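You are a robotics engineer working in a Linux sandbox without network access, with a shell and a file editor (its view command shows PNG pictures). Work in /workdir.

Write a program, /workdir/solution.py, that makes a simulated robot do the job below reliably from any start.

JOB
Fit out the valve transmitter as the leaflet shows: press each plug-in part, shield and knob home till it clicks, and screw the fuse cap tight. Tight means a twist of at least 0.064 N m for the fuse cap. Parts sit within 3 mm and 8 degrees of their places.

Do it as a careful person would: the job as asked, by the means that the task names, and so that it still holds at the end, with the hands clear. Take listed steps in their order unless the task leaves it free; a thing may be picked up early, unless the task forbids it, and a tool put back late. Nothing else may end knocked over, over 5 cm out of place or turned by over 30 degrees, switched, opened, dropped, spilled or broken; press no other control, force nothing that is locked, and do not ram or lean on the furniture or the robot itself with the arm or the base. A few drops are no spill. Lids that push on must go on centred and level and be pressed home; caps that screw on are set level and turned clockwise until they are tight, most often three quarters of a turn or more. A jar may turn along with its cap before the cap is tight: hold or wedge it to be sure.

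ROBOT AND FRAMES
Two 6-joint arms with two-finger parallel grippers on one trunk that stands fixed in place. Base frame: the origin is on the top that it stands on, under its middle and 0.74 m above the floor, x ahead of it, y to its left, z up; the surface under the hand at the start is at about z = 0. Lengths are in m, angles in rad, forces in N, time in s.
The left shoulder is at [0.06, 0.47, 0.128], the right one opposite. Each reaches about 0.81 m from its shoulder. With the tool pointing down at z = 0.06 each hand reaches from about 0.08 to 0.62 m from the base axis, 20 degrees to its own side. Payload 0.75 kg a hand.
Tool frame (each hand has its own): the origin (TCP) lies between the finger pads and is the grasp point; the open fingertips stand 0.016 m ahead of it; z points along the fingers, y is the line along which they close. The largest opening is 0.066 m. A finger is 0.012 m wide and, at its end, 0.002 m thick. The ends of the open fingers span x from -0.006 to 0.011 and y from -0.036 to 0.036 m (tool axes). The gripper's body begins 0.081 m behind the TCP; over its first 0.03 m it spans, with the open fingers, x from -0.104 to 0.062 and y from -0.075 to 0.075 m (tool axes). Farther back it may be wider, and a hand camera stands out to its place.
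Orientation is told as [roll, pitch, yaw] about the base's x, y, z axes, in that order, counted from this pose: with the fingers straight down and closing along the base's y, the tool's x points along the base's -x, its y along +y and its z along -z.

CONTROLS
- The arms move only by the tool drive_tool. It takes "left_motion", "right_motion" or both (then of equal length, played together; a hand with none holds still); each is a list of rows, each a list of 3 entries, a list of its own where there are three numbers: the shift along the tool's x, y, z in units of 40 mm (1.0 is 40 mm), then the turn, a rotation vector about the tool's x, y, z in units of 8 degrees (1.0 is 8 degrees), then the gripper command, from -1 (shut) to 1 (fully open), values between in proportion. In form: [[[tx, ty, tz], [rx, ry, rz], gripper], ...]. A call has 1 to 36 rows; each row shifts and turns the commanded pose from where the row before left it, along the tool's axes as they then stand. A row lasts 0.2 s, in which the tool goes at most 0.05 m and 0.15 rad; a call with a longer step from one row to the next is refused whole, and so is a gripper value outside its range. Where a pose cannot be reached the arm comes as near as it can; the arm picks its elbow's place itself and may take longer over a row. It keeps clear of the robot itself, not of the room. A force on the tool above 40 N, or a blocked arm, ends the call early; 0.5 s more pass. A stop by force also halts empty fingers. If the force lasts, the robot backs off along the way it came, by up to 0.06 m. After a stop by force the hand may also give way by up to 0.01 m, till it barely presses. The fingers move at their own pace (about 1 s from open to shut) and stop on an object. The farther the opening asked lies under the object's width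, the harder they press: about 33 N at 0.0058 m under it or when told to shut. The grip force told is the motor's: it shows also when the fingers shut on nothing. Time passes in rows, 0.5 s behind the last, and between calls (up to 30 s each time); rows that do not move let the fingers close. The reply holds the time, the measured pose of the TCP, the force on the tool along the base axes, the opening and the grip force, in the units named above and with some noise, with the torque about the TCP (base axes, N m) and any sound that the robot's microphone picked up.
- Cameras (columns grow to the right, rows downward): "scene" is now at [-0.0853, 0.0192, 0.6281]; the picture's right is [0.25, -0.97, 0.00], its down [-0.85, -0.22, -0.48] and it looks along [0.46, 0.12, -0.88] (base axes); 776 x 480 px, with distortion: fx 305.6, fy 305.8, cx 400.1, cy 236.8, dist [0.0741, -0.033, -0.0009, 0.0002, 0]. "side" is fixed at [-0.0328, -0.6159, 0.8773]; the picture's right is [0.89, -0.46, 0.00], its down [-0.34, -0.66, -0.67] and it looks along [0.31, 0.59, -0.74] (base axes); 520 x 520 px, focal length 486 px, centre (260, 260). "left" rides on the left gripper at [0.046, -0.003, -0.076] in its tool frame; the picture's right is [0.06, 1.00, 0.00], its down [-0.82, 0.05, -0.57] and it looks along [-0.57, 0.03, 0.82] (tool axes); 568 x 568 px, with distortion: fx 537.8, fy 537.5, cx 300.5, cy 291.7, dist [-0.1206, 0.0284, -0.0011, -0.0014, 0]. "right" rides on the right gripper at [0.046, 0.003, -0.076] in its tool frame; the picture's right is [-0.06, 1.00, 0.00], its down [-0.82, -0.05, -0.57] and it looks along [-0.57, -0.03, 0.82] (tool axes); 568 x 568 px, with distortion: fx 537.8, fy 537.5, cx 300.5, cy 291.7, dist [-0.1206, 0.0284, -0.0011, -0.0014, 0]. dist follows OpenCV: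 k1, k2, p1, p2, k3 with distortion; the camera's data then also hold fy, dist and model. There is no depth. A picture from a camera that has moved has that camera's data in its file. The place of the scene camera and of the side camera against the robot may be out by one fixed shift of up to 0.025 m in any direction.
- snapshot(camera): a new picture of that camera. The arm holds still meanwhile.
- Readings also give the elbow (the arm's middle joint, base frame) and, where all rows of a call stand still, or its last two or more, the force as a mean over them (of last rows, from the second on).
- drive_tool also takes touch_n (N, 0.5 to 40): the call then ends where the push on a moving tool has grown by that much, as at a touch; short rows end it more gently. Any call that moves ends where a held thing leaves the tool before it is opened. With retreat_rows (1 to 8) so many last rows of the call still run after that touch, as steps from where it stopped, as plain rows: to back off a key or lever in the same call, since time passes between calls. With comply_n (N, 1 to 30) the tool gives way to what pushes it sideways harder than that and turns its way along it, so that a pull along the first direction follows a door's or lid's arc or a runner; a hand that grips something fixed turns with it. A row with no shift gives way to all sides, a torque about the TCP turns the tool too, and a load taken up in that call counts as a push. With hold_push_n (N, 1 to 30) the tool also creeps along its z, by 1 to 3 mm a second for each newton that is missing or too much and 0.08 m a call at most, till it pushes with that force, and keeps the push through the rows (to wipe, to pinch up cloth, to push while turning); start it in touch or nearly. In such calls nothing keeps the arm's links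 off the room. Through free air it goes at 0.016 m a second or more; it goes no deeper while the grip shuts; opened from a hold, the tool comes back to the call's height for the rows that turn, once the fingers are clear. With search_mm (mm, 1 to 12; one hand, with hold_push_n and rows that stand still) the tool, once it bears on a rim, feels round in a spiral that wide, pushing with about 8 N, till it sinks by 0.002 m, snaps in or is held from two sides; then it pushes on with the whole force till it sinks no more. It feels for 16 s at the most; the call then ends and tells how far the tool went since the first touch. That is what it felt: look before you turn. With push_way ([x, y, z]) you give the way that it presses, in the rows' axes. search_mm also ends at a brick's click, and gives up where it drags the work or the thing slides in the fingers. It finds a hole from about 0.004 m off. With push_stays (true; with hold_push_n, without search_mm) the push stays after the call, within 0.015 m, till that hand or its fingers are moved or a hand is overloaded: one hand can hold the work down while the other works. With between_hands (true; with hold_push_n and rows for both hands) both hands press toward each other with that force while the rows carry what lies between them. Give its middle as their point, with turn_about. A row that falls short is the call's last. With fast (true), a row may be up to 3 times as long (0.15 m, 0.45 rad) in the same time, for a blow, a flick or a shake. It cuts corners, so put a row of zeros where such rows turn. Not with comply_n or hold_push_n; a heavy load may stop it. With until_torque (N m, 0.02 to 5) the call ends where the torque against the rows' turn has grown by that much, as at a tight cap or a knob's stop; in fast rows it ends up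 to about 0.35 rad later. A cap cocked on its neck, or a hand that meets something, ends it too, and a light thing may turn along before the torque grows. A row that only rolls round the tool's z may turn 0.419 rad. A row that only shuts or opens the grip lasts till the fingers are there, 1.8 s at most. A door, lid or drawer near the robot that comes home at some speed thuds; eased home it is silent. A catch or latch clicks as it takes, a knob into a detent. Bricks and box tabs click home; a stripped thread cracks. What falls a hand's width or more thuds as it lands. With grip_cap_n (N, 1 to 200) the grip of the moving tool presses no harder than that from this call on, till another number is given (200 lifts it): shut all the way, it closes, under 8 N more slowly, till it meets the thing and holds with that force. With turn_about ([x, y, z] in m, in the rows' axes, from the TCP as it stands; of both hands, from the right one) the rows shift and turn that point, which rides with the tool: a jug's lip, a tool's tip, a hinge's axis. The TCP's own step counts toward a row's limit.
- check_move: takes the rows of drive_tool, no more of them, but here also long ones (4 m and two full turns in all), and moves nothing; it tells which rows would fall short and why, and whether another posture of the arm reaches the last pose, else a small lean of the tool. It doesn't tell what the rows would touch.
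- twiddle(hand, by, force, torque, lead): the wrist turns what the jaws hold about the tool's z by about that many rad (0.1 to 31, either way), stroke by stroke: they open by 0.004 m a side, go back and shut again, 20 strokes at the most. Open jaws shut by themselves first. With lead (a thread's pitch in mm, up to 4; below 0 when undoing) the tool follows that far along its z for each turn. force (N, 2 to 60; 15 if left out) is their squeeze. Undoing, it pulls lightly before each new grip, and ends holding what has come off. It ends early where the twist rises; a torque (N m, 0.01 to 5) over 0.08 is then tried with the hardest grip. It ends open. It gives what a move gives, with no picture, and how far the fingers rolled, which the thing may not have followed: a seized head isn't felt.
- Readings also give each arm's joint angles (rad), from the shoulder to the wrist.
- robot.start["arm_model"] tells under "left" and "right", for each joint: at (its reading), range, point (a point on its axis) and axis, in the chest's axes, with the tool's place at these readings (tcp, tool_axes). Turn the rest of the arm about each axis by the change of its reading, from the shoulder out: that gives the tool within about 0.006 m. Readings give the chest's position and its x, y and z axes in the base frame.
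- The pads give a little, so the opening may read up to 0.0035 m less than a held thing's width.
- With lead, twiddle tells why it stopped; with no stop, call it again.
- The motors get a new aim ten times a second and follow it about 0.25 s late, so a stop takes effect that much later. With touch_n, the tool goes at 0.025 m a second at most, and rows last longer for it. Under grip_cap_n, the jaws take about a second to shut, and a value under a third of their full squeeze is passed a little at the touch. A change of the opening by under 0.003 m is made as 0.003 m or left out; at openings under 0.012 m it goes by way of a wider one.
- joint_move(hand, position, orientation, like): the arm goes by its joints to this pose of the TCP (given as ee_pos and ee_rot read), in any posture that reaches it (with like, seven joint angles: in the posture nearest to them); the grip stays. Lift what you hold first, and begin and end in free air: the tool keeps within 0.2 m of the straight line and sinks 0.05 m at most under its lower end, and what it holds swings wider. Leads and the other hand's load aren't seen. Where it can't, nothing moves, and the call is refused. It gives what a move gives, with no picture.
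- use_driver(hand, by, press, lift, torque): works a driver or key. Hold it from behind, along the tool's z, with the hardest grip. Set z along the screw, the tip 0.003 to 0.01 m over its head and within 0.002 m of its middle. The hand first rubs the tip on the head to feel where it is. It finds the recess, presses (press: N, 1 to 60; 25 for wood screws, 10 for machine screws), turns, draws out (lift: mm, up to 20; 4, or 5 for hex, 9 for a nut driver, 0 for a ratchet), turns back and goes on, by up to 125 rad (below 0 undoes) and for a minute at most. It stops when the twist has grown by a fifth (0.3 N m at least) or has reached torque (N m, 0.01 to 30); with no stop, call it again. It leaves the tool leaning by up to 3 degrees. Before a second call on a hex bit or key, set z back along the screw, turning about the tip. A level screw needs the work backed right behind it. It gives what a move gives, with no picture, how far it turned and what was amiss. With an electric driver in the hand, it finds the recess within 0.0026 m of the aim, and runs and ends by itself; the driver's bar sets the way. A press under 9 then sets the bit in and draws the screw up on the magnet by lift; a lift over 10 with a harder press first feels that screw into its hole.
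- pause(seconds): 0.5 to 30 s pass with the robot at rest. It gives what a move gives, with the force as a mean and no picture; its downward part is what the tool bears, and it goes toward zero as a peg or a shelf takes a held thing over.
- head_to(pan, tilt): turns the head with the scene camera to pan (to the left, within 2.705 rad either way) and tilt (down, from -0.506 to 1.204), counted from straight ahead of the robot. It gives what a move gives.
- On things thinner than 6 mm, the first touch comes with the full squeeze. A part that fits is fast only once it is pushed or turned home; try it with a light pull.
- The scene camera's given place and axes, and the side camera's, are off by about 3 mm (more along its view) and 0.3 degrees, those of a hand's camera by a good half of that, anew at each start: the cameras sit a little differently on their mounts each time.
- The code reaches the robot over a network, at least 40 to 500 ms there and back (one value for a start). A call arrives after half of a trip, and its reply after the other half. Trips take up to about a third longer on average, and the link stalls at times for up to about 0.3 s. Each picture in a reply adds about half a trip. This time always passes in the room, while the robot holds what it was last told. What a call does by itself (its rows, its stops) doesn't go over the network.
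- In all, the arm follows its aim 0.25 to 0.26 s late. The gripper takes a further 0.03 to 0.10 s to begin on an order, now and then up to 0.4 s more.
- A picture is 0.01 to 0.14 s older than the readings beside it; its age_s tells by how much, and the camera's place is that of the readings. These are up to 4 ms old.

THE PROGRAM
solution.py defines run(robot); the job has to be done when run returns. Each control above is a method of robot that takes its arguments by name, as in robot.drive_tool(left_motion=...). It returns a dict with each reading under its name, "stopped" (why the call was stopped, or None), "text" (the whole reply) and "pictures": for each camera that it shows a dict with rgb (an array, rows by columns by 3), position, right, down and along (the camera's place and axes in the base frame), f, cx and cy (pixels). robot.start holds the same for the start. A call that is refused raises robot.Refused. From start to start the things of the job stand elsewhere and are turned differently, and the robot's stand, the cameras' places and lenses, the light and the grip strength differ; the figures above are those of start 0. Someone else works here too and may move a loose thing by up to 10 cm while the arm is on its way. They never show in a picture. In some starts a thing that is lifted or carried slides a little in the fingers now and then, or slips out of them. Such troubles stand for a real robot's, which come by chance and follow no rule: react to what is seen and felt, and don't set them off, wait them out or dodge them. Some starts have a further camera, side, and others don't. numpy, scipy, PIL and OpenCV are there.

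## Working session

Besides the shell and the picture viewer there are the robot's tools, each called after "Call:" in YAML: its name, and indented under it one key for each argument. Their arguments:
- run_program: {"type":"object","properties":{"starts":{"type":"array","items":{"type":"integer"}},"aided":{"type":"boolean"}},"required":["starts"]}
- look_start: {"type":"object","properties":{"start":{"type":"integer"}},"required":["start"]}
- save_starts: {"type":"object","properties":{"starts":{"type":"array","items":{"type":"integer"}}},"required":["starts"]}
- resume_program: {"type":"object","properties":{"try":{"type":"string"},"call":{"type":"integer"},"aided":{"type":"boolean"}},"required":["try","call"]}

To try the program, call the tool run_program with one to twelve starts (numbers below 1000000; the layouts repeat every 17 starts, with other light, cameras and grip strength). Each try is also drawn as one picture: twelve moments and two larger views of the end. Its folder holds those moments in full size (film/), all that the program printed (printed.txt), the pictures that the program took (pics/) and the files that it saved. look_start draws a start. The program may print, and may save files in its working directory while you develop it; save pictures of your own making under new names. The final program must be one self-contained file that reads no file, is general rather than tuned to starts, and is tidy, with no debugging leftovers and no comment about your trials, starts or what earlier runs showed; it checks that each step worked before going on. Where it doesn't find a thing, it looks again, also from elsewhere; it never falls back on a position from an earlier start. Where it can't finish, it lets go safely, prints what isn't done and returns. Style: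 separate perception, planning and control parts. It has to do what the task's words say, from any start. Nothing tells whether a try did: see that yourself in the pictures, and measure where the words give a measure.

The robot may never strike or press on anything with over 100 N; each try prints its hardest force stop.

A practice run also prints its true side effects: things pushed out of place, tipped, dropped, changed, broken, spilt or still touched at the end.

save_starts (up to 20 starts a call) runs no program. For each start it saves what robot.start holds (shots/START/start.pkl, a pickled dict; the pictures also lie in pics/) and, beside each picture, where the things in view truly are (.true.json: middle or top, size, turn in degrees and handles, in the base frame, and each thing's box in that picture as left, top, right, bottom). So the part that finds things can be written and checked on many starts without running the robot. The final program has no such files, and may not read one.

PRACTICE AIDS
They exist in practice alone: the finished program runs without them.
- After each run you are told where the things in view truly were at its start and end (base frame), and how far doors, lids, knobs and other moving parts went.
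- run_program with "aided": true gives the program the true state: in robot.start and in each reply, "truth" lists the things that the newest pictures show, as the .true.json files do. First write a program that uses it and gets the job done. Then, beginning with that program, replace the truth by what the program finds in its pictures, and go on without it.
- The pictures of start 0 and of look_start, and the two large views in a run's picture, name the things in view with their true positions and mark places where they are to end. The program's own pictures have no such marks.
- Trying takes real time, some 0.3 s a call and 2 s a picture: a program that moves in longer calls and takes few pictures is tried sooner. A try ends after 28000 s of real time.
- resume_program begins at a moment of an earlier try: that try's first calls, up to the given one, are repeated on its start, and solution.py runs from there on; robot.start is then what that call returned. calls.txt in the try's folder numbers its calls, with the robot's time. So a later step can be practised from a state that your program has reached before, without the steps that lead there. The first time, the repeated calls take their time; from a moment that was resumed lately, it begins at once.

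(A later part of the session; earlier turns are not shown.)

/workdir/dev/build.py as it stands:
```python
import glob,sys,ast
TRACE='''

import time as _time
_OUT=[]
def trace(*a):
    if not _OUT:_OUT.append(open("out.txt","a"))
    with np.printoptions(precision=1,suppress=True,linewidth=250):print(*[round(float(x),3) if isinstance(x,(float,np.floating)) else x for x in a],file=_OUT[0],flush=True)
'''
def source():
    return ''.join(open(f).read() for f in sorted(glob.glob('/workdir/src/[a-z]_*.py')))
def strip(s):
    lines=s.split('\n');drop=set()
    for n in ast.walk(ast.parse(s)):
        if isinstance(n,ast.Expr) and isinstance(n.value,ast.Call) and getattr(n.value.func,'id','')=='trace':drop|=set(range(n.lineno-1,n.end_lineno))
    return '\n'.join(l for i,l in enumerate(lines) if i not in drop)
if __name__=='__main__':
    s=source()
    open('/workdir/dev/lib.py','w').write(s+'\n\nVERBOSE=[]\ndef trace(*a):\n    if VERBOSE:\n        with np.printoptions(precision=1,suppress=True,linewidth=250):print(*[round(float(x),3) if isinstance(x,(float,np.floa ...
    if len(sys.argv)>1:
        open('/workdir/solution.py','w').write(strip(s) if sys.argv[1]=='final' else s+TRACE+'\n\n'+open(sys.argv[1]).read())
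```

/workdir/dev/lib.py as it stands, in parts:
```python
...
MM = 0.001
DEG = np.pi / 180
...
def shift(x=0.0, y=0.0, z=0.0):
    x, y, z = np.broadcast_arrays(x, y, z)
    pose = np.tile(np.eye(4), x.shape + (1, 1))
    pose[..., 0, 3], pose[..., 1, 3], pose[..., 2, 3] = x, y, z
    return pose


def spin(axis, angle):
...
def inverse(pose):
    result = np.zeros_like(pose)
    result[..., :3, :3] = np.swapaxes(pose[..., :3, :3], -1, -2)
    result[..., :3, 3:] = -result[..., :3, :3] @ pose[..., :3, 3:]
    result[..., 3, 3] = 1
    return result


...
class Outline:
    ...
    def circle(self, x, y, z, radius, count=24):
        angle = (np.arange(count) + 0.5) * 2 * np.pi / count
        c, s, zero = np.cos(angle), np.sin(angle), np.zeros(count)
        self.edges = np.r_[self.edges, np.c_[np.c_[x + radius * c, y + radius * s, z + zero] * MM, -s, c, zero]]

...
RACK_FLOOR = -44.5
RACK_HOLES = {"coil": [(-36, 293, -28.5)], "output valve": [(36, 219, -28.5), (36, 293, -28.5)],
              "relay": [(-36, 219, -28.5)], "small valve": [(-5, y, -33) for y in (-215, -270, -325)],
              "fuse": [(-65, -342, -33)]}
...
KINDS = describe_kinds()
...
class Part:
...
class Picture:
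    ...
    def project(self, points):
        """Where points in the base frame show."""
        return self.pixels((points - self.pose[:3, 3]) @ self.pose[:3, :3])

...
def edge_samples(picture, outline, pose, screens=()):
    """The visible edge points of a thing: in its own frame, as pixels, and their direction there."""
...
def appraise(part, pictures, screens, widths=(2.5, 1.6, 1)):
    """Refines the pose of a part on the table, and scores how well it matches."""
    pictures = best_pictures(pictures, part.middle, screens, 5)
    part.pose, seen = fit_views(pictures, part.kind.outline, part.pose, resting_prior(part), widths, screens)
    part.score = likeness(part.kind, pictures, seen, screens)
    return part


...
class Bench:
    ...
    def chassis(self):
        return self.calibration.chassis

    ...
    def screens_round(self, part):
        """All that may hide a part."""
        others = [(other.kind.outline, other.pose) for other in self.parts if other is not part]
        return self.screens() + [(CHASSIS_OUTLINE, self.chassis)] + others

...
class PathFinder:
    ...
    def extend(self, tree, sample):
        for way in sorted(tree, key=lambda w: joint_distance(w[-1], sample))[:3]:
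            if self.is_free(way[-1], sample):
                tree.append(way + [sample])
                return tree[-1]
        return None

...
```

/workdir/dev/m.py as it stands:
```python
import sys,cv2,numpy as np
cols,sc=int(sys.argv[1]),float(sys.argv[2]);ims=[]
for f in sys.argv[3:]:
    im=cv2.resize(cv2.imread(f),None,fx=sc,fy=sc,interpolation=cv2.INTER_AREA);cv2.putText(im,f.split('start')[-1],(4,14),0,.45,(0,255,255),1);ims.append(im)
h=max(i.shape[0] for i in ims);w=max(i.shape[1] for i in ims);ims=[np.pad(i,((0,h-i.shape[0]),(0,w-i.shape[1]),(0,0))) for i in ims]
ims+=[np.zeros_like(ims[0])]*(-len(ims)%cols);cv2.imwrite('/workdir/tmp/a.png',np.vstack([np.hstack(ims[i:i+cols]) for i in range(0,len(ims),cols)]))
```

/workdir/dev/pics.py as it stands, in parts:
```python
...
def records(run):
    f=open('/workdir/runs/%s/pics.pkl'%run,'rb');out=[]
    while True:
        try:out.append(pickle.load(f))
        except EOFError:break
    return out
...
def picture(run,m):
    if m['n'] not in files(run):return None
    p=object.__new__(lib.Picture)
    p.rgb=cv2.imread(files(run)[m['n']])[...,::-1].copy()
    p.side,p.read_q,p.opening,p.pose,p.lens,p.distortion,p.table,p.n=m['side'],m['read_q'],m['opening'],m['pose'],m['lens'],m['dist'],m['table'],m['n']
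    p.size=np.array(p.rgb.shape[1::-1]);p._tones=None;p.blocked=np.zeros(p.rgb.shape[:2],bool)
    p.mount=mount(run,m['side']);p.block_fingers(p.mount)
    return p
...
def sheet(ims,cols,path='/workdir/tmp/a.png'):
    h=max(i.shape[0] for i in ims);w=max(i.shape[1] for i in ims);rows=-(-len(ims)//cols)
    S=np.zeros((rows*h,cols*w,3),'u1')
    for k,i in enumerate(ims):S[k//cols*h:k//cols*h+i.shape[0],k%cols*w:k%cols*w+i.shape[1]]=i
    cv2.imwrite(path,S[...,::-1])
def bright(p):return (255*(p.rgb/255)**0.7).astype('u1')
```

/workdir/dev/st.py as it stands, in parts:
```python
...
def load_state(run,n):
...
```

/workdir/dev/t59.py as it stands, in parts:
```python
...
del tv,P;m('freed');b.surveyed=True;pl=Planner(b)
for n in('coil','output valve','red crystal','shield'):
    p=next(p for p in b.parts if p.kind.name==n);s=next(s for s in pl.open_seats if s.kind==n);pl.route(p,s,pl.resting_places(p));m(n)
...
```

```bash
cd /workdir; sed -n 170,363p src/i_detect.py
```

```text
        widths = (2, 1.4, 1) if index else (4, 3, 2, 1.4, 1)
        seen = fit_views([picture], kind.outline, guess, prior, widths, screens)[1][0]
        evidence = mean_evidence(picture, kind.outline, seen, screens)
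        results.append((evidence - 0.06 * bool(index), seen, evidence))
    trace("   track", np.array([r[2] for r in results]) * 100, [to_vector(inverse(middle) @ r[1] @ inverse(part.pose) @ middle)[[0, 1, 5]] * (1e3, 1e3, 57) for r in results])
    return max(results, key=lambda result: result[0])[1:]


def relocate(part, pictures, screens):
    """A part as it best matches close pictures, in which it may be some way from where it was thought to be."""
    guesses = [part.pose] + [slid_to(part, track(picture, part, screens)[0]) for picture in pictures]
    return max((appraise(replace(part, pose=guess), pictures, screens) for guess in guesses), key=lambda seen: seen.score)


# ======================================================================
# Perception: finding parts on the table
# ======================================================================

CELL = 0.0015
LEAST_SCORE, SURE_SCORE = 0.45, 0.72
LEVELS = np.array([0, 5, 10, 15, 20, 30, 38]) * MM


class TopView:
    """Edges and colours of many pictures, laid together on level planes over a patch of the table or of a fixture."""

    def __init__(self, pictures, low, high, screens, floor=0.0):
        self.x, self.y = np.meshgrid(*[np.arange(a, b, CELL) for a, b in zip(low[:2], high[:2])])
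        self.floor, self.edges, self.colours = floor, [], []
        for height in floor + LEVELS:
            edges, colours = np.zeros((8,) + self.x.shape, np.float32), np.zeros(self.x.shape + (3,), np.float32)
            weights = np.full(self.x.shape, 1e-3, np.float32)
            for picture in pictures:
                window, pixels, weight = self.coverage(picture, height, screens)
                if window is not None:
                    edges[(slice(None),) + window] += weight * oriented_edges(sample_image(picture.tones, pixels))
                    features = colour_features(sample_image(picture.rgb, pixels)) - picture.table
                    colours[window] += weight[..., None] * features
                    weights[window] += weight
            self.edges.append((255 * edges / (weights + 0.25)).round().astype(np.uint8))
            self.colours.append(colours / weights[..., None])

    def points(self, height):
        return np.stack(np.broadcast_arrays(self.x, self.y, height), -1)

    def coverage(self, picture, height, screens):
        """The cells that a picture shows at a height: their window, their pixels and how well they are seen."""
        coarse, eye = np.stack(np.broadcast_arrays(self.x[::4, ::4], self.y[::4, ::4], height), -1), picture.pose[:3, 3]
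        steep = unit(eye - coarse)[..., Z]
        shows = picture.shows(picture.project(coarse)) & (steep > 0.6) & ((coarse - eye) @ picture.pose[:3, Z] > 0.03)
        shows[shows] = ~screened(coarse[shows], eye, screens)
        if not shows.any():
            return None, None, None
        rows, columns = np.nonzero(shows)
        window = np.s_[4 * rows.min():4 * rows.max() + 1, 4 * columns.min():4 * columns.max() + 1]
        pixels = picture.project(np.stack(np.broadcast_arrays(self.x[window], self.y[window], height), -1))
        weight = np.kron(shows * steep ** 4, np.ones((4, 4)))[window] * picture.shows(pixels)
        return window, pixels, cv2.erode(weight.astype(np.float32), np.ones((3, 3)))

    def summed(self, maps, offsets):
        """For each cell, the mean of what the maps hold at the offsets from it."""
        total = np.zeros(self.x.shape, np.float32)
        rows, columns = total.shape
        for image, (dx, dy) in zip(maps, np.round(offsets / CELL).astype(int)):
            total[max(-dy, 0):rows - max(dy, 0), max(-dx, 0):columns - max(dx, 0)] += \
                image[max(dy, 0):rows + min(dy, 0), max(dx, 0):columns + min(dx, 0)]
        return total / len(offsets)

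    def scores(self, kind, pose, tints):
        """How much each cell looks like the middle of a part in this pose."""
        points, directions = kind.outline.seen_from((inverse(pose) @ (0, 0, 5, 1))[:3])
        points, directions = move_points(pose, points), directions @ pose[:3, :3].T
        kept = np.flatnonzero(np.abs(directions[:, Z]) < 0.8)
        kept = kept[::max(len(kept) // 45, 1)]
        levels, ways = np.abs(points[kept, Z:] - LEVELS).argmin(1), direction_bins(directions[kept, :2])
        edge = self.summed([self.edges[level][way] for level, way in zip(levels, ways)], points[kept, :2]) / 255
        spots = [(tint, (pose @ (0, 0, z * MM, 1))[:2]) for tint, (bottom, top, _) in zip(tints, kind.colours)
                 for z in np.linspace(bottom, top, 3)]
        tint = self.summed([image for image, _ in spots], np.array([offset for _, offset in spots]))
        return edge * np.sqrt(tint + 0.05)

    def candidates(self, kind, posture, rest, is_open, count):
        """The likeliest of the open cells for a part that rests in a given pose, turned any way about the upright."""
        upright = abs(rest[Z, Z])
        top = (rest @ (0, 0, kind.height / 2 * MM, 1))[Z] + upright * kind.height / 2 * MM
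        level = np.abs(top + (np.abs(rest[Z, :2]) @ np.subtract(kind.half, 2)) * MM - LEVELS).argmin()
        tints = [cv2.blur(colour_match(self.colours[level], colour), (3, 3)) for _, _, colour in kind.colours]
        turns = [0.0] if upright > 0.99 and kind.is_round else np.arange(0, 360, 6 if kind.height > 55 else 10) * DEG
        best, best_turn = np.zeros(self.x.shape, np.float32), np.zeros(self.x.shape)
        for turn in turns:
            scores = self.scores(kind, spin(Z, turn) @ rest, tints) * is_open
            best_turn[scores > best] = turn
            best = np.maximum(best, scores)
        found = []
        for _ in range(count):
            cell = np.unravel_index(best.argmax(), best.shape)
            pose = shift(self.x[cell], self.y[cell], self.floor) @ spin(Z, best_turn[cell]) @ rest
            found.append(Part(kind, pose, posture, float(best[cell])))
            best[np.hypot(self.x - self.x[cell], self.y - self.y[cell]) < 0.012] = 0
        return found

    def clear_of(self, parts):
        """Which cells are not taken up by any of the parts."""
        clear = np.ones(self.x.shape, bool)
        for part in parts:
            clear &= part.solids()[0].distance(self.points(part.middle[Z])) > 0.003
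        return clear


def marks_evidence(pictures, kind, pose, screens):
    """The summed evidence for a part's one-ended details, and the number of points that it rests on."""
    prior = pose_prior(kind, pose, pose, [0.001] * 3 + [0.01] * 3)
    seen = fit_views(pictures, kind.outline, pose, prior, (1.2, 0.8), screens)[1]
    evidence = np.concatenate([edge_evidence(p, kind.marks, view, screens)[0] for p, view in zip(pictures, seen)])
    return evidence.sum(), len(evidence)


def way_round_merit(part, pictures, screens):
    """A part's score, raised by the one-ended details that are seen and lowered by those that should be but are not."""
    near = best_pictures(pictures, part.middle, screens, 5)
    if part.kind.marks is None or not near:
        return part.score / 2 - 0.1 * (part.posture == "upside down")
    total, count = marks_evidence(near, part.kind, part.pose, screens)
    return part.score / 2 + (total - 0.14 * count) / (count + 10)


def turned_round(part):
    """The part end for end, about the middle of its body and, if it lies, about that of its whole length."""
    kind, upright = part.kind, part.is_upright
    posture = {"standing": "upside down", "upside down": "standing"}.get(part.posture, part.posture)
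    turn = spin(X if upright else int(np.abs(part.pose[Z, :2]).argmax()), np.pi)
    return [Part(kind, part.pose @ shift(z=length * MM) @ turn, posture)
            for length in {kind.height, kind.height - kind.pins * (not upright)}]


def right_way_round(part, pictures, screens):
    """Of a part and the same part turned end for end, the one that matches better, and by how much."""
    given = appraise(Part(part.kind, part.pose, part.posture), pictures, screens)
    turned = max((appraise(other, pictures, screens) for other in turned_round(part)), key=lambda other: other.score)
    lead = way_round_merit(given, pictures, screens) - way_round_merit(turned, pictures, screens)
    trace("   way round", part.kind.name, lead, given.score, turned.score)
    return given if lead > 0 else turned, lead


def plausibility(part):
    return part.score - 0.1 * (part.posture != postures_of(part.kind)[0])


def find_parts(view, pictures, bench, any_posture):
    """Looks for the parts that are lacking on the bench, the biggest first."""
    found, known, lacking, screens = [], bench.parts, bench.lacking(), bench.screens()
    is_open = bench.is_open(view.points(0.005)) & view.clear_of(known)
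    for kind in sorted((KINDS[name] for name in lacking), key=lambda k: -k.bulk):
        postures = postures_of(kind) if any_posture else postures_of(kind)[:1]
        count = lacking[kind.name] + (6 if kind.bulk < 1500 else 2)
        candidates = [appraise(candidate, pictures, screens) for posture in postures
                      for candidate in view.candidates(kind, posture, resting_pose(kind, posture), is_open, count)]
        chosen = []
        for part in sorted(candidates, key=plausibility, reverse=True):
            clashes = any(part.overlaps(other) for other in known + found + chosen) or bench.is_phantom(part)
            if part.score > LEAST_SCORE and not clashes and len(chosen) < lacking[kind.name]:
                if part.posture != "standing" or kind.lies:
                    part, lead = right_way_round(part, pictures, screens)
                    part.certainty = min(abs(lead), 0.9) * (kind.name != "shield")
                chosen.append(part)
        is_open &= view.clear_of(chosen)
        found += chosen
    return found


def find_near(part, pictures, bench):
    """The best match for a part in close pictures, anywhere on the table near where it was thought to be."""
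    kind, view = part.kind, TopView(pictures, part.middle - 0.07, part.middle + 0.07, bench.screens())
    is_open = bench.is_open(view.points(0.005)) & view.clear_of(other for other in bench.parts if other is not part)
    return max((appraise(candidate, pictures, bench.screens_round(part)) for posture in postures_of(kind)
                for candidate in view.candidates(kind, posture, resting_pose(kind, posture), is_open, 2)), key=plausibility)


def find_askew(kind, view, pictures, bench):
    """The best match for a part that has come to lie on a fixture, where it may lean any way; None if there is none."""
    screens, solids, candidates = bench.screens_round(None), bench.solids(), []
    rolls = [0] if kind.half[X] == kind.half[Y] else [0, np.pi / 2]
    for height in np.arange(4, 30, 5) * MM:
        points = view.points(view.floor + height)
        is_open = np.all([solid.distance(points) > 0.6 * min(kind.half) * MM for solid in solids], axis=0)
        for tilt, roll in itertools.product(np.arange(0, 181, 15) * DEG, rolls):
            rest = shift(z=height) @ spin(Y, tilt) @ spin(Z, roll) @ shift(z=-kind.height / 2 * MM)
            candidates += view.candidates(kind, "racked", rest, is_open, 2) if is_open.any() else []
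    candidates = sorted(candidates, key=lambda candidate: -candidate.score)[:60]
    seen = [appraise(candidate, pictures, screens, (3.5, 2.5, 1.6, 1)) for candidate in candidates]
    seen = [part for part in seen if not bench.is_phantom(part) and not any(part.overlaps(other) for other in bench.parts)]
    best = max(seen, key=lambda part: part.score, default=None)
    trace("   askew", kind.name, sorted(round(part.score, 2) for part in seen)[-5:])
    return right_way_round(best, pictures, screens)[0] if best and best.score > LEAST_SCORE else None
```

```bash
cd /workdir; cd runs/043_start133; python ../../dev/m.py 3 0.9 o1046_examine.jpg o1052_examine.jpg o1057_examine.jpg o1070_pre.jpg o1085_pre.jpg o1097_pre.jpg; cd /workdir; sed -n 1,169p src/i_detect.py
```

```text
# ======================================================================
# Perception: measuring a part
# ======================================================================

VIEW_SLACK = np.array([0.0004] * 3 + [0.002] * 3)
LEAST_EVIDENCE = 0.3
# How far a part may be from where it was last seen: shifts and turns in the base frame.
ON_TABLE = (0.003, 0.003, 0.0008, 0.008, 0.008, 0.04)
IN_RACK = (0.002, 0.002, 0.0008, 0.1, 0.1, 0.06)
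ASKEW = (0.003, 0.003, 0.003, 0.12, 0.12, 0.12)
# How well the kinds with faint edges match as a rule.
USUAL_MATCH = {"coil": 0.56, "output valve": 0.54, "cooler": 0.56, "small valve": 0.44, "fuse": 0.45}


def pose_prior(kind, pose, frame, spread):
    """What is known of a part's pose, in its own frame, if it may be off by a spread in another frame."""
    carry = adjoint(inverse(frame) @ pose)
    return carry.T @ np.diag(np.asarray(spread, float) ** -2) @ carry + np.diag([0] * 5 + [1e8 * kind.is_round])


def resting_prior(part):
    spread = ASKEW if part.posture == "racked" else (0.004, 0.004, 0.0008, 0.008, 0.008, 0.1)
    return pose_prior(part.kind, part.pose, shift(*part.middle), spread)


def fit_views(pictures, outline, guess, prior, widths, screens=(), slack=VIEW_SLACK):
    """Fits one pose to several pictures, each of which may be a little off; gives it and how each picture sees it."""
    own_prior = np.diag(slack ** -2)
    pose, errors = guess, np.zeros((len(pictures), 6))

    def as_seen():
        return [p.pose @ from_vector(error) @ inverse(p.pose) @ pose for p, error in zip(pictures, errors)]

    for width in widths:
        views = []
        for index, (picture, seen) in enumerate(zip(pictures, as_seen())):
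            match = EdgeMatch(picture, outline, seen, width * picture.sharpness(seen), screens)
            if match.count >= 8:
                views.append((index, match, adjoint(inverse(seen) @ picture.pose)))
        drift, change, steps = to_vector(inverse(guess) @ pose), np.zeros(6), np.zeros_like(errors)
        for _ in range(3):
            matrix, vector, solvers = prior.copy(), -prior @ drift, []
            for index, match, carry in views:
                information, pull, _ = match.equations(change + carry @ steps[index])
                own = np.linalg.inv(carry.T @ information @ carry + own_prior)
                own_pull, link = carry.T @ pull - own_prior @ errors[index], information @ carry
                matrix += information - link @ own @ link.T
                vector += pull - link @ own @ own_pull
                solvers.append((index, own, own_pull, link))
            change = np.linalg.solve(matrix, vector)
            for index, own, own_pull, link in solvers:
                steps[index] = own @ (own_pull - link.T @ change)
        pose, errors = pose @ from_vector(change), errors + steps
    return pose, as_seen()


def edge_evidence(picture, outline, pose, screens=()):
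    """For each edge point in sight, how clearly the picture has a like edge there, from 0 to 1; and its direction."""
    _, pixels, tangents = edge_samples(picture, outline, pose, screens)
    if not len(pixels):
        return np.zeros(0), np.zeros(0, int)
    normals = np.c_[-tangents[:, 1], tangents[:, 0]]
    grid = np.stack(np.meshgrid(np.arange(-2, 3), (-1.5, 0, 1.5)), -1).reshape(-1, 2)
    patches = sample_image(picture.tones, pixels[:, None] + grid[:, :1] * normals[:, None] + grid[:, 1:] * tangents[:, None])
    patches = patches.reshape(-1, 3, 5, 3)
    across = np.linalg.norm((patches[:, :, 2:] - patches[:, :, :-2]).mean(1), axis=2).max(1) / 2
    along = np.linalg.norm((patches[:, 2, 1:4] - patches[:, 0, 1:4]).mean(1), axis=1) / 3
    edge = np.maximum(across - 2 * along - 0.4, 0)
    return edge / (edge + 2.5), direction_bins(tangents)


def mean_evidence(picture, outline, pose, screens=()):
    return np.r_[edge_evidence(picture, outline, pose, screens)[0], np.zeros(15)].mean()


def colour_features(rgb):
    red, green, blue = np.moveaxis(np.log(rgb.astype(np.float32) + 4), -1, 0)
    return np.stack([red - green, blue - green, (red + green + blue) / 3], -1)


def colour_match(features, colour):
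    features = np.maximum(features, np.float32((-9, -9, BLACK[0][2] - 0.2)))
    return np.exp(-0.25 * (((features - np.float32(colour[0])) / np.float32(colour[1])) ** 2).sum(-1))


def seen_colours(picture, kind, pose, screens):
    """The colour, against the table's, of each coloured stretch of a part; nan where it is out of sight."""
    eye = (inverse(pose) @ picture.pose[:, 3])[:3]
    colours = np.full((len(kind.colours), 3), np.nan)
    for row, (bottom, top, _) in zip(colours, kind.colours):
        grid = np.meshgrid(*[np.linspace(-0.45, 0.45, 3) * half for half in kind.half], np.linspace(bottom, top, 4))
        points = np.stack(grid, -1).reshape(-1, 3) * MM
        if abs(pose[Z, Z]) < 0.7:
            points[:, :2] += 0.6 * unit(eye[:2]) * kind.half * MM
        world = move_points(pose, points)
        pixels = picture.project(world)
        shows = picture.shows(pixels) & ~screened(world, picture.pose[:3, 3], screens)
        if shows.mean() > 0.6:
            row[:] = np.median(colour_features(sample_image(picture.rgb, pixels[None, shows])[0]), 0) - picture.table
    return colours


def best_pictures(pictures, point, screens, count):
    """The pictures that show a point best."""
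    showing = [p for p in pictures if p.shows(p.project(point), 25) and (inverse(p.pose) @ np.r_[point, 1])[Z] > 0.03
               and not screened(point[None], p.pose[:3, 3], screens)[0]]
    return sorted(showing, key=lambda p: np.linalg.norm(p.pose[:3, 3] - point))[:count]


def outline_match(kind, pictures, poses, screens):
    """How well a part's edges are borne out, with those of every direction in every picture having their say."""
    found = [edge_evidence(picture, kind.outline, pose, screens) for picture, pose in zip(pictures, poses)]
    groups = [evidence[ways // 2 == way] for evidence, ways in found for way in range(4) if (ways // 2 == way).sum() >= 3]
    if not groups:
        return 0.0
    counts = np.array([len(group) for group in groups])
    level = np.exp(np.average(np.log([group.mean() + 0.03 for group in groups]), weights=np.sqrt(counts)))
    return level * counts.sum() / (counts.sum() + 30)


def likeness(kind, pictures, poses, screens):
    """How well a part matches the pictures, each with its own pose of the part; about 1 for a part in plain view."""
    colours = [seen_colours(picture, kind, pose, screens) for picture, pose in zip(pictures, poses)]
    matches = []
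    for index, (_, _, colour) in enumerate(kind.colours):
        found = [row[index] for row in colours if not np.isnan(row[index, 0])]
        matches.append(colour_match(np.median(found, 0), colour) if found else 0.4)
    return float(outline_match(kind, pictures, poses, screens) * np.mean(matches) ** 0.5 / USUAL_MATCH.get(kind.name, 0.62))


def appraise(part, pictures, screens, widths=(2.5, 1.6, 1)):
    """Refines the pose of a part on the table, and scores how well it matches."""
    pictures = best_pictures(pictures, part.middle, screens, 5)
    part.pose, seen = fit_views(pictures, part.kind.outline, part.pose, resting_prior(part), widths, screens)
    part.score = likeness(part.kind, pictures, seen, screens)
    return part


def slid_to(part, pose):
    """Where a part comes by sliding and turning on the table, as near to a pose as that goes."""
    middle = shift(*part.middle)
    change = to_vector(inverse(middle) @ pose @ inverse(part.pose) @ middle)
    return middle @ shift(*change[:2]) @ spin(Z, change[5]) @ inverse(middle) @ part.pose


def slid_guesses(picture, part, screens, reach=0.012, count=3):
    """The likeliest poses of a part that may have slid and turned on the table."""
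    maps, middle = edge_maps(picture, 3), shift(*part.middle)
    steps = np.arange(-reach, reach + 1e-6, 0.001)
    slides = np.stack(np.meshgrid(steps, steps, 0), -1).reshape(-1, 3)
    guesses = []
    for turn in [0] if part.kind.is_round and part.is_upright else np.arange(-32, 33, 4) * DEG:
        guess = middle @ spin(Z, turn) @ inverse(middle) @ part.pose
        points, _, tangents = edge_samples(picture, part.kind.outline, guess, screens)
        pixels = picture.project(move_points(guess, points) + slides[:, None])
        cells = (np.clip(pixels, 0, picture.size - 3) / 3).astype(int)
        found = np.where(picture.shows(pixels), maps[direction_bins(tangents), cells[..., 1], cells[..., 0]], 0.15)
        scores = found.sum(1) / (len(points) + 20)
        guesses.append((scores.max(), shift(*slides[scores.argmax()]) @ guess))
    return [guess for _, guess in sorted(guesses, key=lambda pair: -pair[0])[:count]]


def track(picture, part, screens):
    """Measures a part near where it is expected, unless it has clearly slid; gives its pose and edge evidence."""
    kind, middle, results = part.kind, shift(*part.middle), []
    for index, guess in enumerate([part.pose] + slid_guesses(picture, part, screens)):
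        prior = pose_prior(kind, guess, middle, IN_RACK if part.posture == "racked" else ON_TABLE)
```

View /workdir/tmp/a.png

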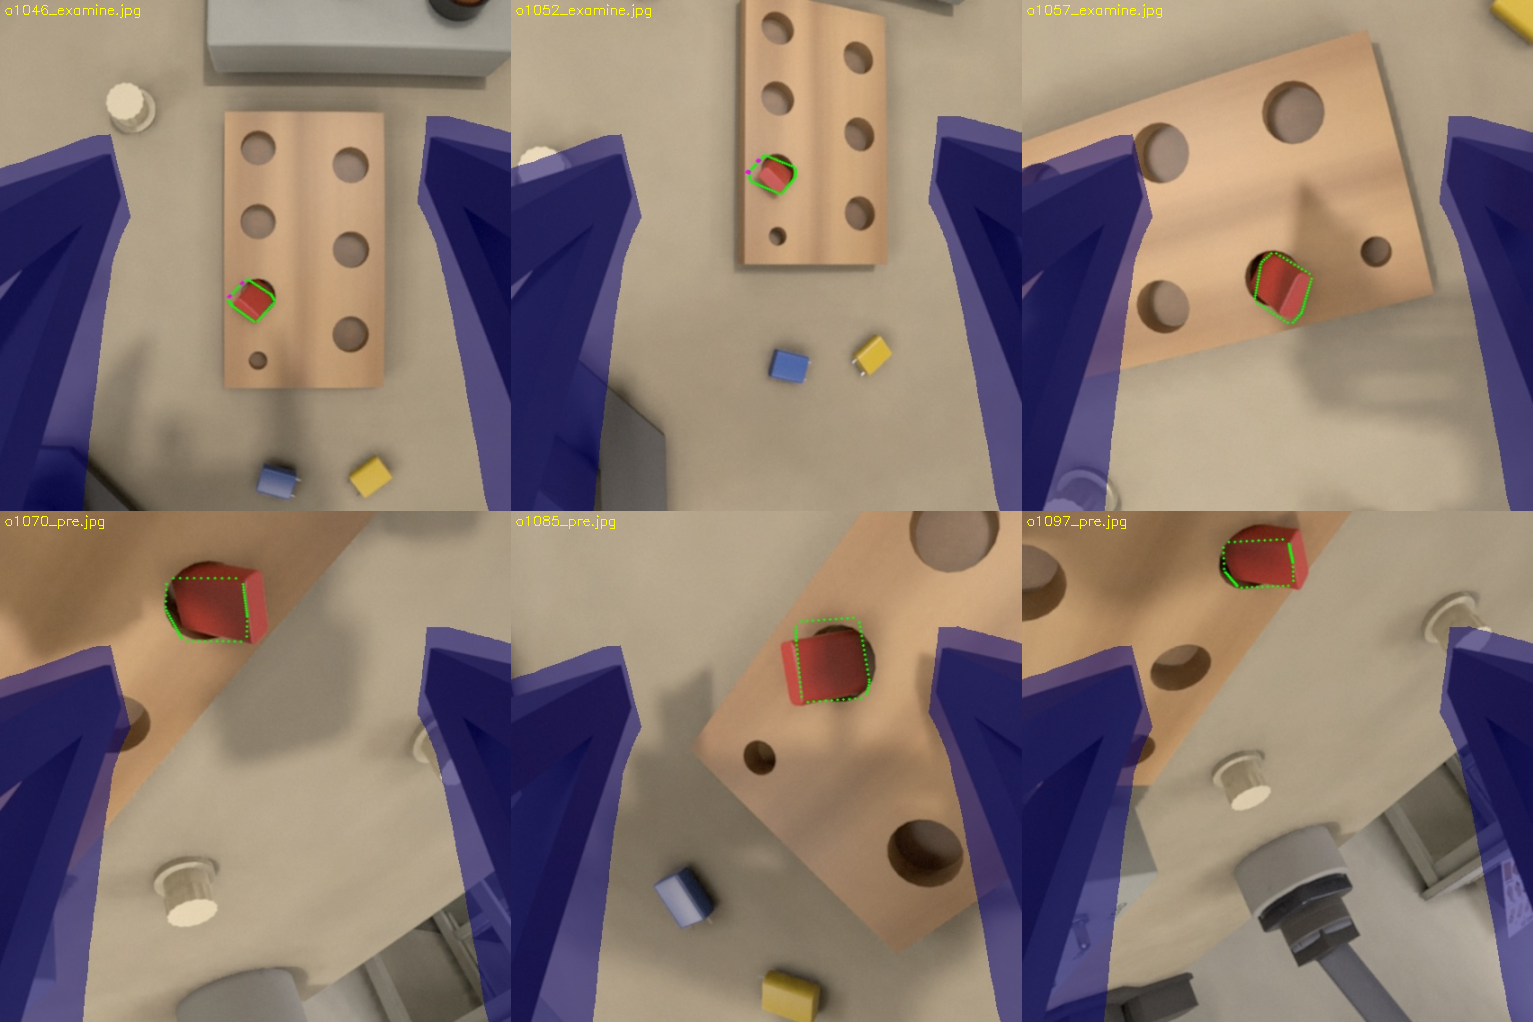

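```bash
cd /workdir; cat src/k_bench.py; grep -n "RACK" -A2 src/d_chassis.py src/e_parts.py | cut -c1-200; grep -n "def screened" -A22 src/*.py | cut -d- -f3-; cat dev/pics.py dev/st.py
```

```text
# ======================================================================
# Perception: what is known of the bench
# ======================================================================

UNKNOWN_HEIGHT = 0.045
# Until the chassis and the leaflet are found, the arms stay out of everywhere that they may be.
UNKNOWN_SOLIDS = [Solid.box(shift(), (0.17, 0.48), (-0.22, 0.25), (0, 0.115)),
                  Solid.box(shift(), (0.46, 0.9), (-0.32, 0.35), (0, 0.14)),
                  Solid.box(shift(), (0.52, 0.9), (-0.32, 0.35), (0, 0.29)),
                  Solid.box(shift(), (-1, 1), (0.585, 0.9), (0, 1)), Solid.box(shift(), (0.68, 1), (-1, 1), (0, 1))]


class Bench:
    def __init__(self):
        self.calibration = None
        self.leaflet = None
        self.surveyed = False
        self.parts = []
        self.last_seen = []     # the kinds of the parts that have gone missing, each with the point near which it did
        self.phantoms = []      # parts that a close look did not bear out
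        self.table_colours = dict.fromkeys(SIDES, np.zeros(3))

    @property
    def chassis(self):
        return self.calibration.chassis

    def fixtures(self):
        if self.leaflet is None:
            return list(UNKNOWN_SOLIDS)
        return chassis_solids(self.chassis) + [leaflet_solid(self.leaflet)]

    def loose_parts(self):
        return [part for part in self.parts if part.posture != "fitted"]

    def solids(self, without=()):
        """Everything that is in an arm's way."""
        return self.fixtures() + [solid for part in self.parts if part not in without for solid in part.solids()]

    def screens(self):
        return [(BULK_OUTLINE, self.chassis), (LEAFLET_OUTLINE, self.leaflet)]

    def screens_round(self, part):
        """All that may hide a part."""
        others = [(other.kind.outline, other.pose) for other in self.parts if other is not part]
        return self.screens() + [(CHASSIS_OUTLINE, self.chassis)] + others

    def lose(self, part, near):
        self.parts.remove(part)
        self.last_seen.append((part.kind, near))

    def write_off(self, part):
        """Gives up a part that has turned out not to be where it seemed to be."""
        self.lose(part, part.middle)
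        self.phantoms.append(part)

    def is_phantom(self, part):
        return any(other.kind is part.kind and np.linalg.norm(part.middle - other.middle) < 0.005 for other in self.phantoms)

    def is_on_deck(self, part):
        return box_solid(self.chassis, FOOTPRINT).distance(part.middle * (1, 1, 0) + DECK_HEIGHT / 2 * UP) <= 0

    def lacking(self):
        """How many parts of each kind have yet to be found."""
        return Counter(PART_COUNTS) - Counter(part.kind.name for part in self.parts)

    def is_open(self, points, margin=0.0):
        """Which points, just over the table, are clear of its fixtures."""
        on_table = (points - self.chassis[:3, 3]) @ self.chassis[:3, :2] / MM
        free = ((on_table > TABLE[0]) & (on_table < TABLE[1])).all(-1)
        in_leaflet = (points - self.leaflet[:3, 3]) @ self.leaflet[:3, :2] / MM
        free &= (in_leaflet[..., X] < -5) | (np.abs(in_leaflet[..., Y]) > LEAFLET_SIZE[1] / 2 + 10)
        bulk = [box_solid(self.chassis, corners) for corners in [FOOTPRINT] + RACKS]
        for solid in bulk + STAND_SOLIDS:
            free &= solid.distance(points) > margin
        return free

    def open_table(self, spacing, margin=0.0):
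        """A grid of points just over the table, where there are no fixtures."""
        x, y = np.meshgrid(*[np.arange(low * MM, high * MM, spacing) for low, high in zip(*TABLE)])
        points = move_points(self.chassis, np.c_[x.ravel(), y.ravel(), np.full(x.size, 0.01 - DECK_HEIGHT)])
        return points[self.is_open(points, margin) & (points[:, X] > -0.02)]

    def note_table_colour(self, picture):
        points = self.open_table(0.012, 0.004) * (1, 1, 0)
        pixels = picture.project(points)
        shows = picture.shows(pixels) & ((points - picture.pose[:3, 3]) @ picture.pose[:3, Z] > 0.03)
        shows[shows] = ~screened(points[shows], picture.pose[:3, 3], self.screens(), 0.003)
        if shows.sum() > 25:
            colours = colour_features(sample_image(picture.rgb, pixels[None, shows])[0])
            self.table_colours[picture.side] = np.median(colours, 0)
        picture.table = self.table_colours[picture.side]
src/d_chassis.py:56:RACKS = [((-72, 180, -50), (72, 330, -28.5)), ((-87, -360, -50), (17, -180, -33))]
src/d_chassis.py-57-# The racks' holes for each kind of part: x, y, height of the rim.
src/d_chassis.py:58:RACK_FLOOR = -44.5
src/d_chassis.py:59:RACK_HOLES = {"coil": [(-36, 293, -28.5)], "output valve": [(36, 219, -28.5), (36, 293, -28.5)],
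src/d_chassis.py-60-              "relay": [(-36, 219, -28.5)], "small valve": [(-5, y, -33) for y in (-215, -270, -325)],
src/d_chassis.py-61-              "fuse": [(-65, -342, -33)]}
src/d_chassis.py:62:RACK_HOLES |= {colour + " crystal": [(-65, y, -33) for y in (-204, -252, -300)] for colour in CRYSTAL_SOCKETS}
src/d_chassis.py-63-WALLS = [((-700, 610, -50), (700, 900, 900)), ((395, -900, -50), (700, 900, 900))]
src/d_chassis.py-64-TABLE = (-390, -600), (380, 600)
--
src/d_chassis.py:75:    boxes = [FOOTPRINT, TRANSFORMER, TRANSFORMER_BELLS, *RACKS, *WALLS]
src/d_chassis.py-76-    boxes += [((x - half_x - wall, y - half_y - wall, 0), (x + half_x + wall, y + half_y + wall, height))
src/d_chassis.py-77-              for x, y, half_x, half_y, wall, height in SQUARE_SOCKETS]
--
src/d_chassis.py:103:BULK_OUTLINE = screen_outline([FOOTPRINT, TRANSFORMER, TRANSFORMER_BELLS, *RACKS])
src/f_vision.py:69:def screened(points, eye, screens, margin=0.5 * MM):
    """Which points are hidden from the eye by the screens, which are (outline, pose) pairs."""
    hidden = np.zeros(len(points), bool)
    for outline, pose in screens:
        into = inverse(pose)
        hidden |= outline.hides(move_points(into, points), into[:3, :3] @ eye + into[:3, 3], -margin)
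    return hidden


def edge_samples(picture, outline, pose, screens=()):
    """The visible edge points of a thing: in its own frame, as pixels, and their direction there."""
    eye = inverse(pose) @ picture.pose[:, 3]
    points, directions = outline.seen_from(eye[:3])
    world = move_points(pose, points)
    pixels = picture.project(world)
    shows = picture.shows(pixels) & ((world - picture.pose[:3, 3]) @ picture.pose[:3, Z] > 0.02)
    shows[shows] = ~screened(world[shows], picture.pose[:3, 3], screens)
    ahead = picture.project(move_points(pose, points[shows] + 1e-4 * directions[shows]))
    return points[shows], pixels[shows], unit(ahead - pixels[shows])


def sample_image(image, pixels):
    pixels = pixels.astype(np.float32)
import pickle,glob,sys,json,numpy as np,cv2
sys.path.insert(0,'/workdir/dev')
import lib
def records(run):
    f=open('/workdir/runs/%s/pics.pkl'%run,'rb');out=[]
    while True:
        try:out.append(pickle.load(f))
        except EOFError:break
    return out
_F={}
def files(run):
    if run not in _F:
        d='/workdir/runs/%s/'%run
        calls=[int(l.split()[0]) for l in open(d+'calls.txt') if 'snapshot' in l]
        F=sorted((f for f in glob.glob(d+'pics/*.png') if '/000_' not in f),key=lambda f:int(f.split('/')[-1].split('_')[0]))
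        _F[run]=dict(zip(calls,F))
    return _F[run]
def picture(run,m):
    if m['n'] not in files(run):return None
    p=object.__new__(lib.Picture)
    p.rgb=cv2.imread(files(run)[m['n']])[...,::-1].copy()
    p.side,p.read_q,p.opening,p.pose,p.lens,p.distortion,p.table,p.n=m['side'],m['read_q'],m['opening'],m['pose'],m['lens'],m['dist'],m['table'],m['n']
    p.size=np.array(p.rgb.shape[1::-1]);p._tones=None;p.blocked=np.zeros(p.rgb.shape[:2],bool)
    p.mount=mount(run,m['side']);p.block_fingers(p.mount)
    return p
_M={}
def state(run):
    if run not in _M:
        d=pickle.load(open(sorted(glob.glob('/workdir/runs/%s/state*.pkl'%run))[0],'rb'))
        c=lib.Calibration(d['mounts'],d['first']);c.adopt(d['numbers']);_M[run]=(c,d)
    return _M[run]
def mount(run,side):return state(run)[0].mounts[side]
def sheet(ims,cols,path='/workdir/tmp/a.png'):
    h=max(i.shape[0] for i in ims);w=max(i.shape[1] for i in ims);rows=-(-len(ims)//cols)
    S=np.zeros((rows*h,cols*w,3),'u1')
    for k,i in enumerate(ims):S[k//cols*h:k//cols*h+i.shape[0],k%cols*w:k%cols*w+i.shape[1]]=i
    cv2.imwrite(path,S[...,::-1])
def bright(p):return (255*(p.rgb/255)**0.7).astype('u1')
from lib import *
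import lib,pickle,sys,time
import pics
np.set_printoptions(precision=3,suppress=True,linewidth=200)
def load_state(run,n):
    d=pickle.load(open(f'/workdir/runs/{run}/state{n}.pkl','rb'))
    b=Bench();b.calibration=Calibration(d['mounts'],d['first']);b.calibration.adopt(d['numbers']);b.leaflet=d['leaflet'];b.surveyed=True;b.table_colours=d['table']
    b.parts=[Part(KINDS[p[0]],*p[1:]) for p in d['parts']]
    pl=Planner(b);O=pl.open_seats
    for p in b.parts:
        if p.posture=='fitted':
            p.seat=min((s for s in O if s.kind==p.kind.name),key=lambda s:np.linalg.norm((s.pose(b.chassis)-p.pose)[:3,3]));O.remove(p.seat)
    return b,pl,d
def tau(g):return int(round(np.degrees(np.arctan2(g[2,0],-g[2,2]))))
```

```bash
cd /workdir/dev; export OMP_NUM_THREADS=1 OPENBLAS_NUM_THREADS=1; cat > t75.py <<'E'
from st import *
import cv2
run='043_start133';b,pl,d=load_state(run,14)
R={r[0]['n']:r for r in pics.records(run)}
kind=KINDS['red crystal'];b.parts=[p for p in b.parts if p.kind is not kind]
screens=b.screens_round(None)
for N in ([1027,1029,1031],[1046,1048,1050,1052,1055],[1057,1070,1085,1097]):
    P=[pics.picture(run,R[n][0]) for n in N];out=[]
    x,y,rim=RACK_HOLES[kind.name][1]
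    hole=b.chassis@shift(x*MM,y*MM,RACK_FLOOR*MM);t=time.time()
    for yaw in np.arange(0,360,15):
        g=hole@spin(Z,yaw*DEG)@shift(-0.0027,0,0.0035)@spin(Y,42*DEG)
        p=appraise(Part(kind,g,'racked'),P,screens)
        l=inverse(hole)@p.pose;yw=np.arctan2(l[1,2],l[0,2]);l=spin(Z,-yw)@l
        out.append((round(p.score,2),yaw,round(np.degrees(yw)),round(np.degrees(np.arccos(l[2,2]))),(l[:3,3]*1e3).round(1),p))
    out.sort(key=lambda o:-o[0]);print(N,time.time()-t)
    for o in out[:6]:print(o[:5])
    ims=[]
    for p in P:
        im=pics.bright(p)
        for u in edge_samples(p,kind.outline,out[0][5].pose,screens)[1]:cv2.circle(im,tuple(np.round(u*16).astype(int)),14,(0,255,0),-1,cv2.LINE_AA,4)
        c=p.project(out[0][5].middle).astype(int);c=np.clip(c,90,478);ims.append(cv2.resize(im[c[1]-90:c[1]+90,c[0]-90:c[0]+90],None,fx=1.5,fy=1.5))
    globals().setdefault('A',[]).extend(ims)
pics.sheet(A,6)
E
python t75.py
```

```text
[1027, 1029, 1031] 2.182955503463745
(0.19, np.int64(0), 1, 42, array([-7.2,  1. , -0.5]))
(0.19, np.int64(15), 17, 41, array([-7.6,  0.5, -0.3]))
(0.18, np.int64(345), -8, 41, array([-6.9,  1.3, -1.3]))
(0.17, np.int64(225), -125, 41, array([-4.4, -0. ,  4.3]))
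(0.17, np.int64(240), -117, 42, array([-4. , -0.9,  4.2]))
(0.15, np.int64(255), -104, 40, array([-2.4, -1.6,  4. ]))
[1046, 1048, 1050, 1052, 1055] 3.580096960067749
(0.51, np.int64(285), -73, 51, array([-9. , -0.1,  3.7]))
(0.5, np.int64(300), -60, 53, array([-9.6, -0.6,  3.9]))
(0.48, np.int64(240), -118, 51, array([-9.4,  0.5,  3. ]))
(0.46, np.int64(255), -104, 50, array([-9.2, -0. ,  2.9]))
(0.46, np.int64(315), -51, 54, array([-10.1,  -0.7,   3.5]))
(0.44, np.int64(225), -129, 46, array([-8.4,  0.4,  2.1]))
[1057, 1070, 1085, 1097] 1.821563959121704
(0.43, np.int64(300), -61, 40, array([-6.5,  1.1,  2.7]))
(0.37, np.int64(315), -48, 42, array([-6.8,  0.5,  3.3]))
(0.34, np.int64(330), -35, 45, array([-7.4, -0. ,  4.3]))
(0.25, np.int64(240), -118, 37, array([-5.1, -0.5,  1.8]))
(0.19, np.int64(285), -81, 38, array([-5.7,  1.7,  0.8]))
(0.18, np.int64(255), -107, 38, array([-4.2, -0.7,  2.3]))
```

View /workdir/tmp/a.png

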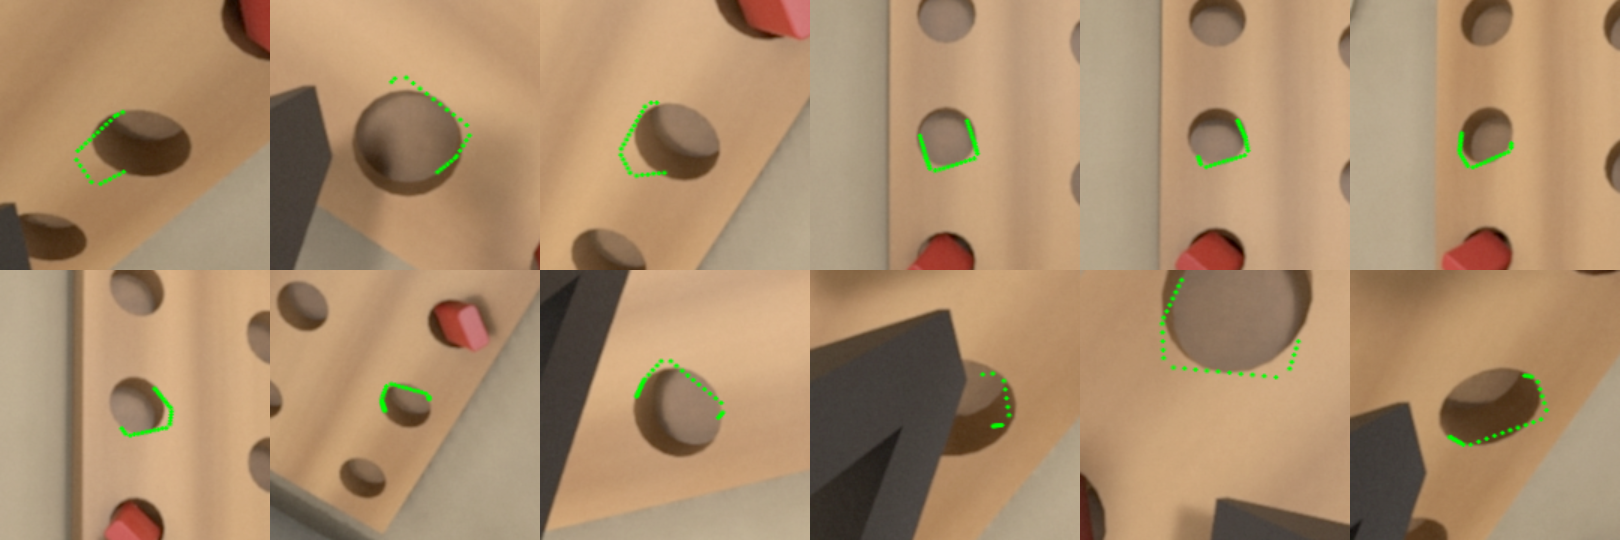

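```bash
cd /workdir; export OMP_NUM_THREADS=1 OPENBLAS_NUM_THREADS=1; sed -i 's/if shows.mean() > 0.6:/if shows.mean() > 0.3:/' src/i_detect.py; python dev/build.py dev/job.py; cd dev; python t75.py | cut -c1-60 | grep -A1 "^\["; sed -i 's/RACK_HOLES\[kind.name\]\[1\]/RACK_HOLES[kind.name][2]/' t75.py; python t75.py
```

```text
[1027, 1029, 1031] 2.114896297454834
(0.19, np.int64(0), 1, 42, array([-7.2,  1. , -0.5]))
--
[1046, 1048, 1050, 1052, 1055] 3.6417672634124756
(0.37, np.int64(285), -73, 51, array([-9. , -0.1,  3.7]))
--
[1057, 1070, 1085, 1097] 1.6231756210327148
(0.27, np.int64(300), -61, 40, array([-6.5,  1.1,  2.7]))
[1027, 1029, 1031] 2.139355182647705
(0.75, np.int64(240), -133, 43, array([-5. ,  0.4,  4.1]))
(0.74, np.int64(225), -134, 43, array([-4.8,  0.5,  3.9]))
(0.66, np.int64(210), -133, 45, array([-4.3,  0.3,  3.1]))
(0.36, np.int64(300), -57, 43, array([-6.2, -3.6,  0.2]))
(0.34, np.int64(255), -114, 46, array([-5.1, -1.4,  5.2]))
(0.32, np.int64(315), -43, 41, array([-7.8, -1.2, -1.3]))
[1046, 1048, 1050, 1052, 1055] 3.8065431118011475
(0.92, np.int64(225), -136, 44, array([-5.1,  1.1,  4.7]))
(0.92, np.int64(240), -132, 43, array([-4.8,  0.6,  4.3]))
(0.81, np.int64(210), -133, 41, array([-4. ,  0.7,  3.1]))
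(0.81, np.int64(255), -121, 45, array([-4.9, -0.8,  4.7]))
(0.33, np.int64(315), -52, 48, array([-9.1, -0.1,  1.7]))
(0.27, np.int64(300), -72, 43, array([-5.7, -0.3,  5.1]))
[1057, 1070, 1085, 1097] 2.8334059715270996
(0.63, np.int64(225), -132, 43, array([-4.5,  0.3,  3.6]))
(0.58, np.int64(210), -131, 41, array([-4. ,  0.1,  2.8]))
(0.56, np.int64(240), -132, 44, array([-4.7,  0.4,  4. ]))
(0.53, np.int64(255), -129, 45, array([-5.2,  0.2,  4.3]))
(0.3, np.int64(0), -10, 42, array([-7.6, -0.6, -0.5]))
(0.3, np.int64(345), -16, 42, array([-7.5, -0.2, -0.9]))
```

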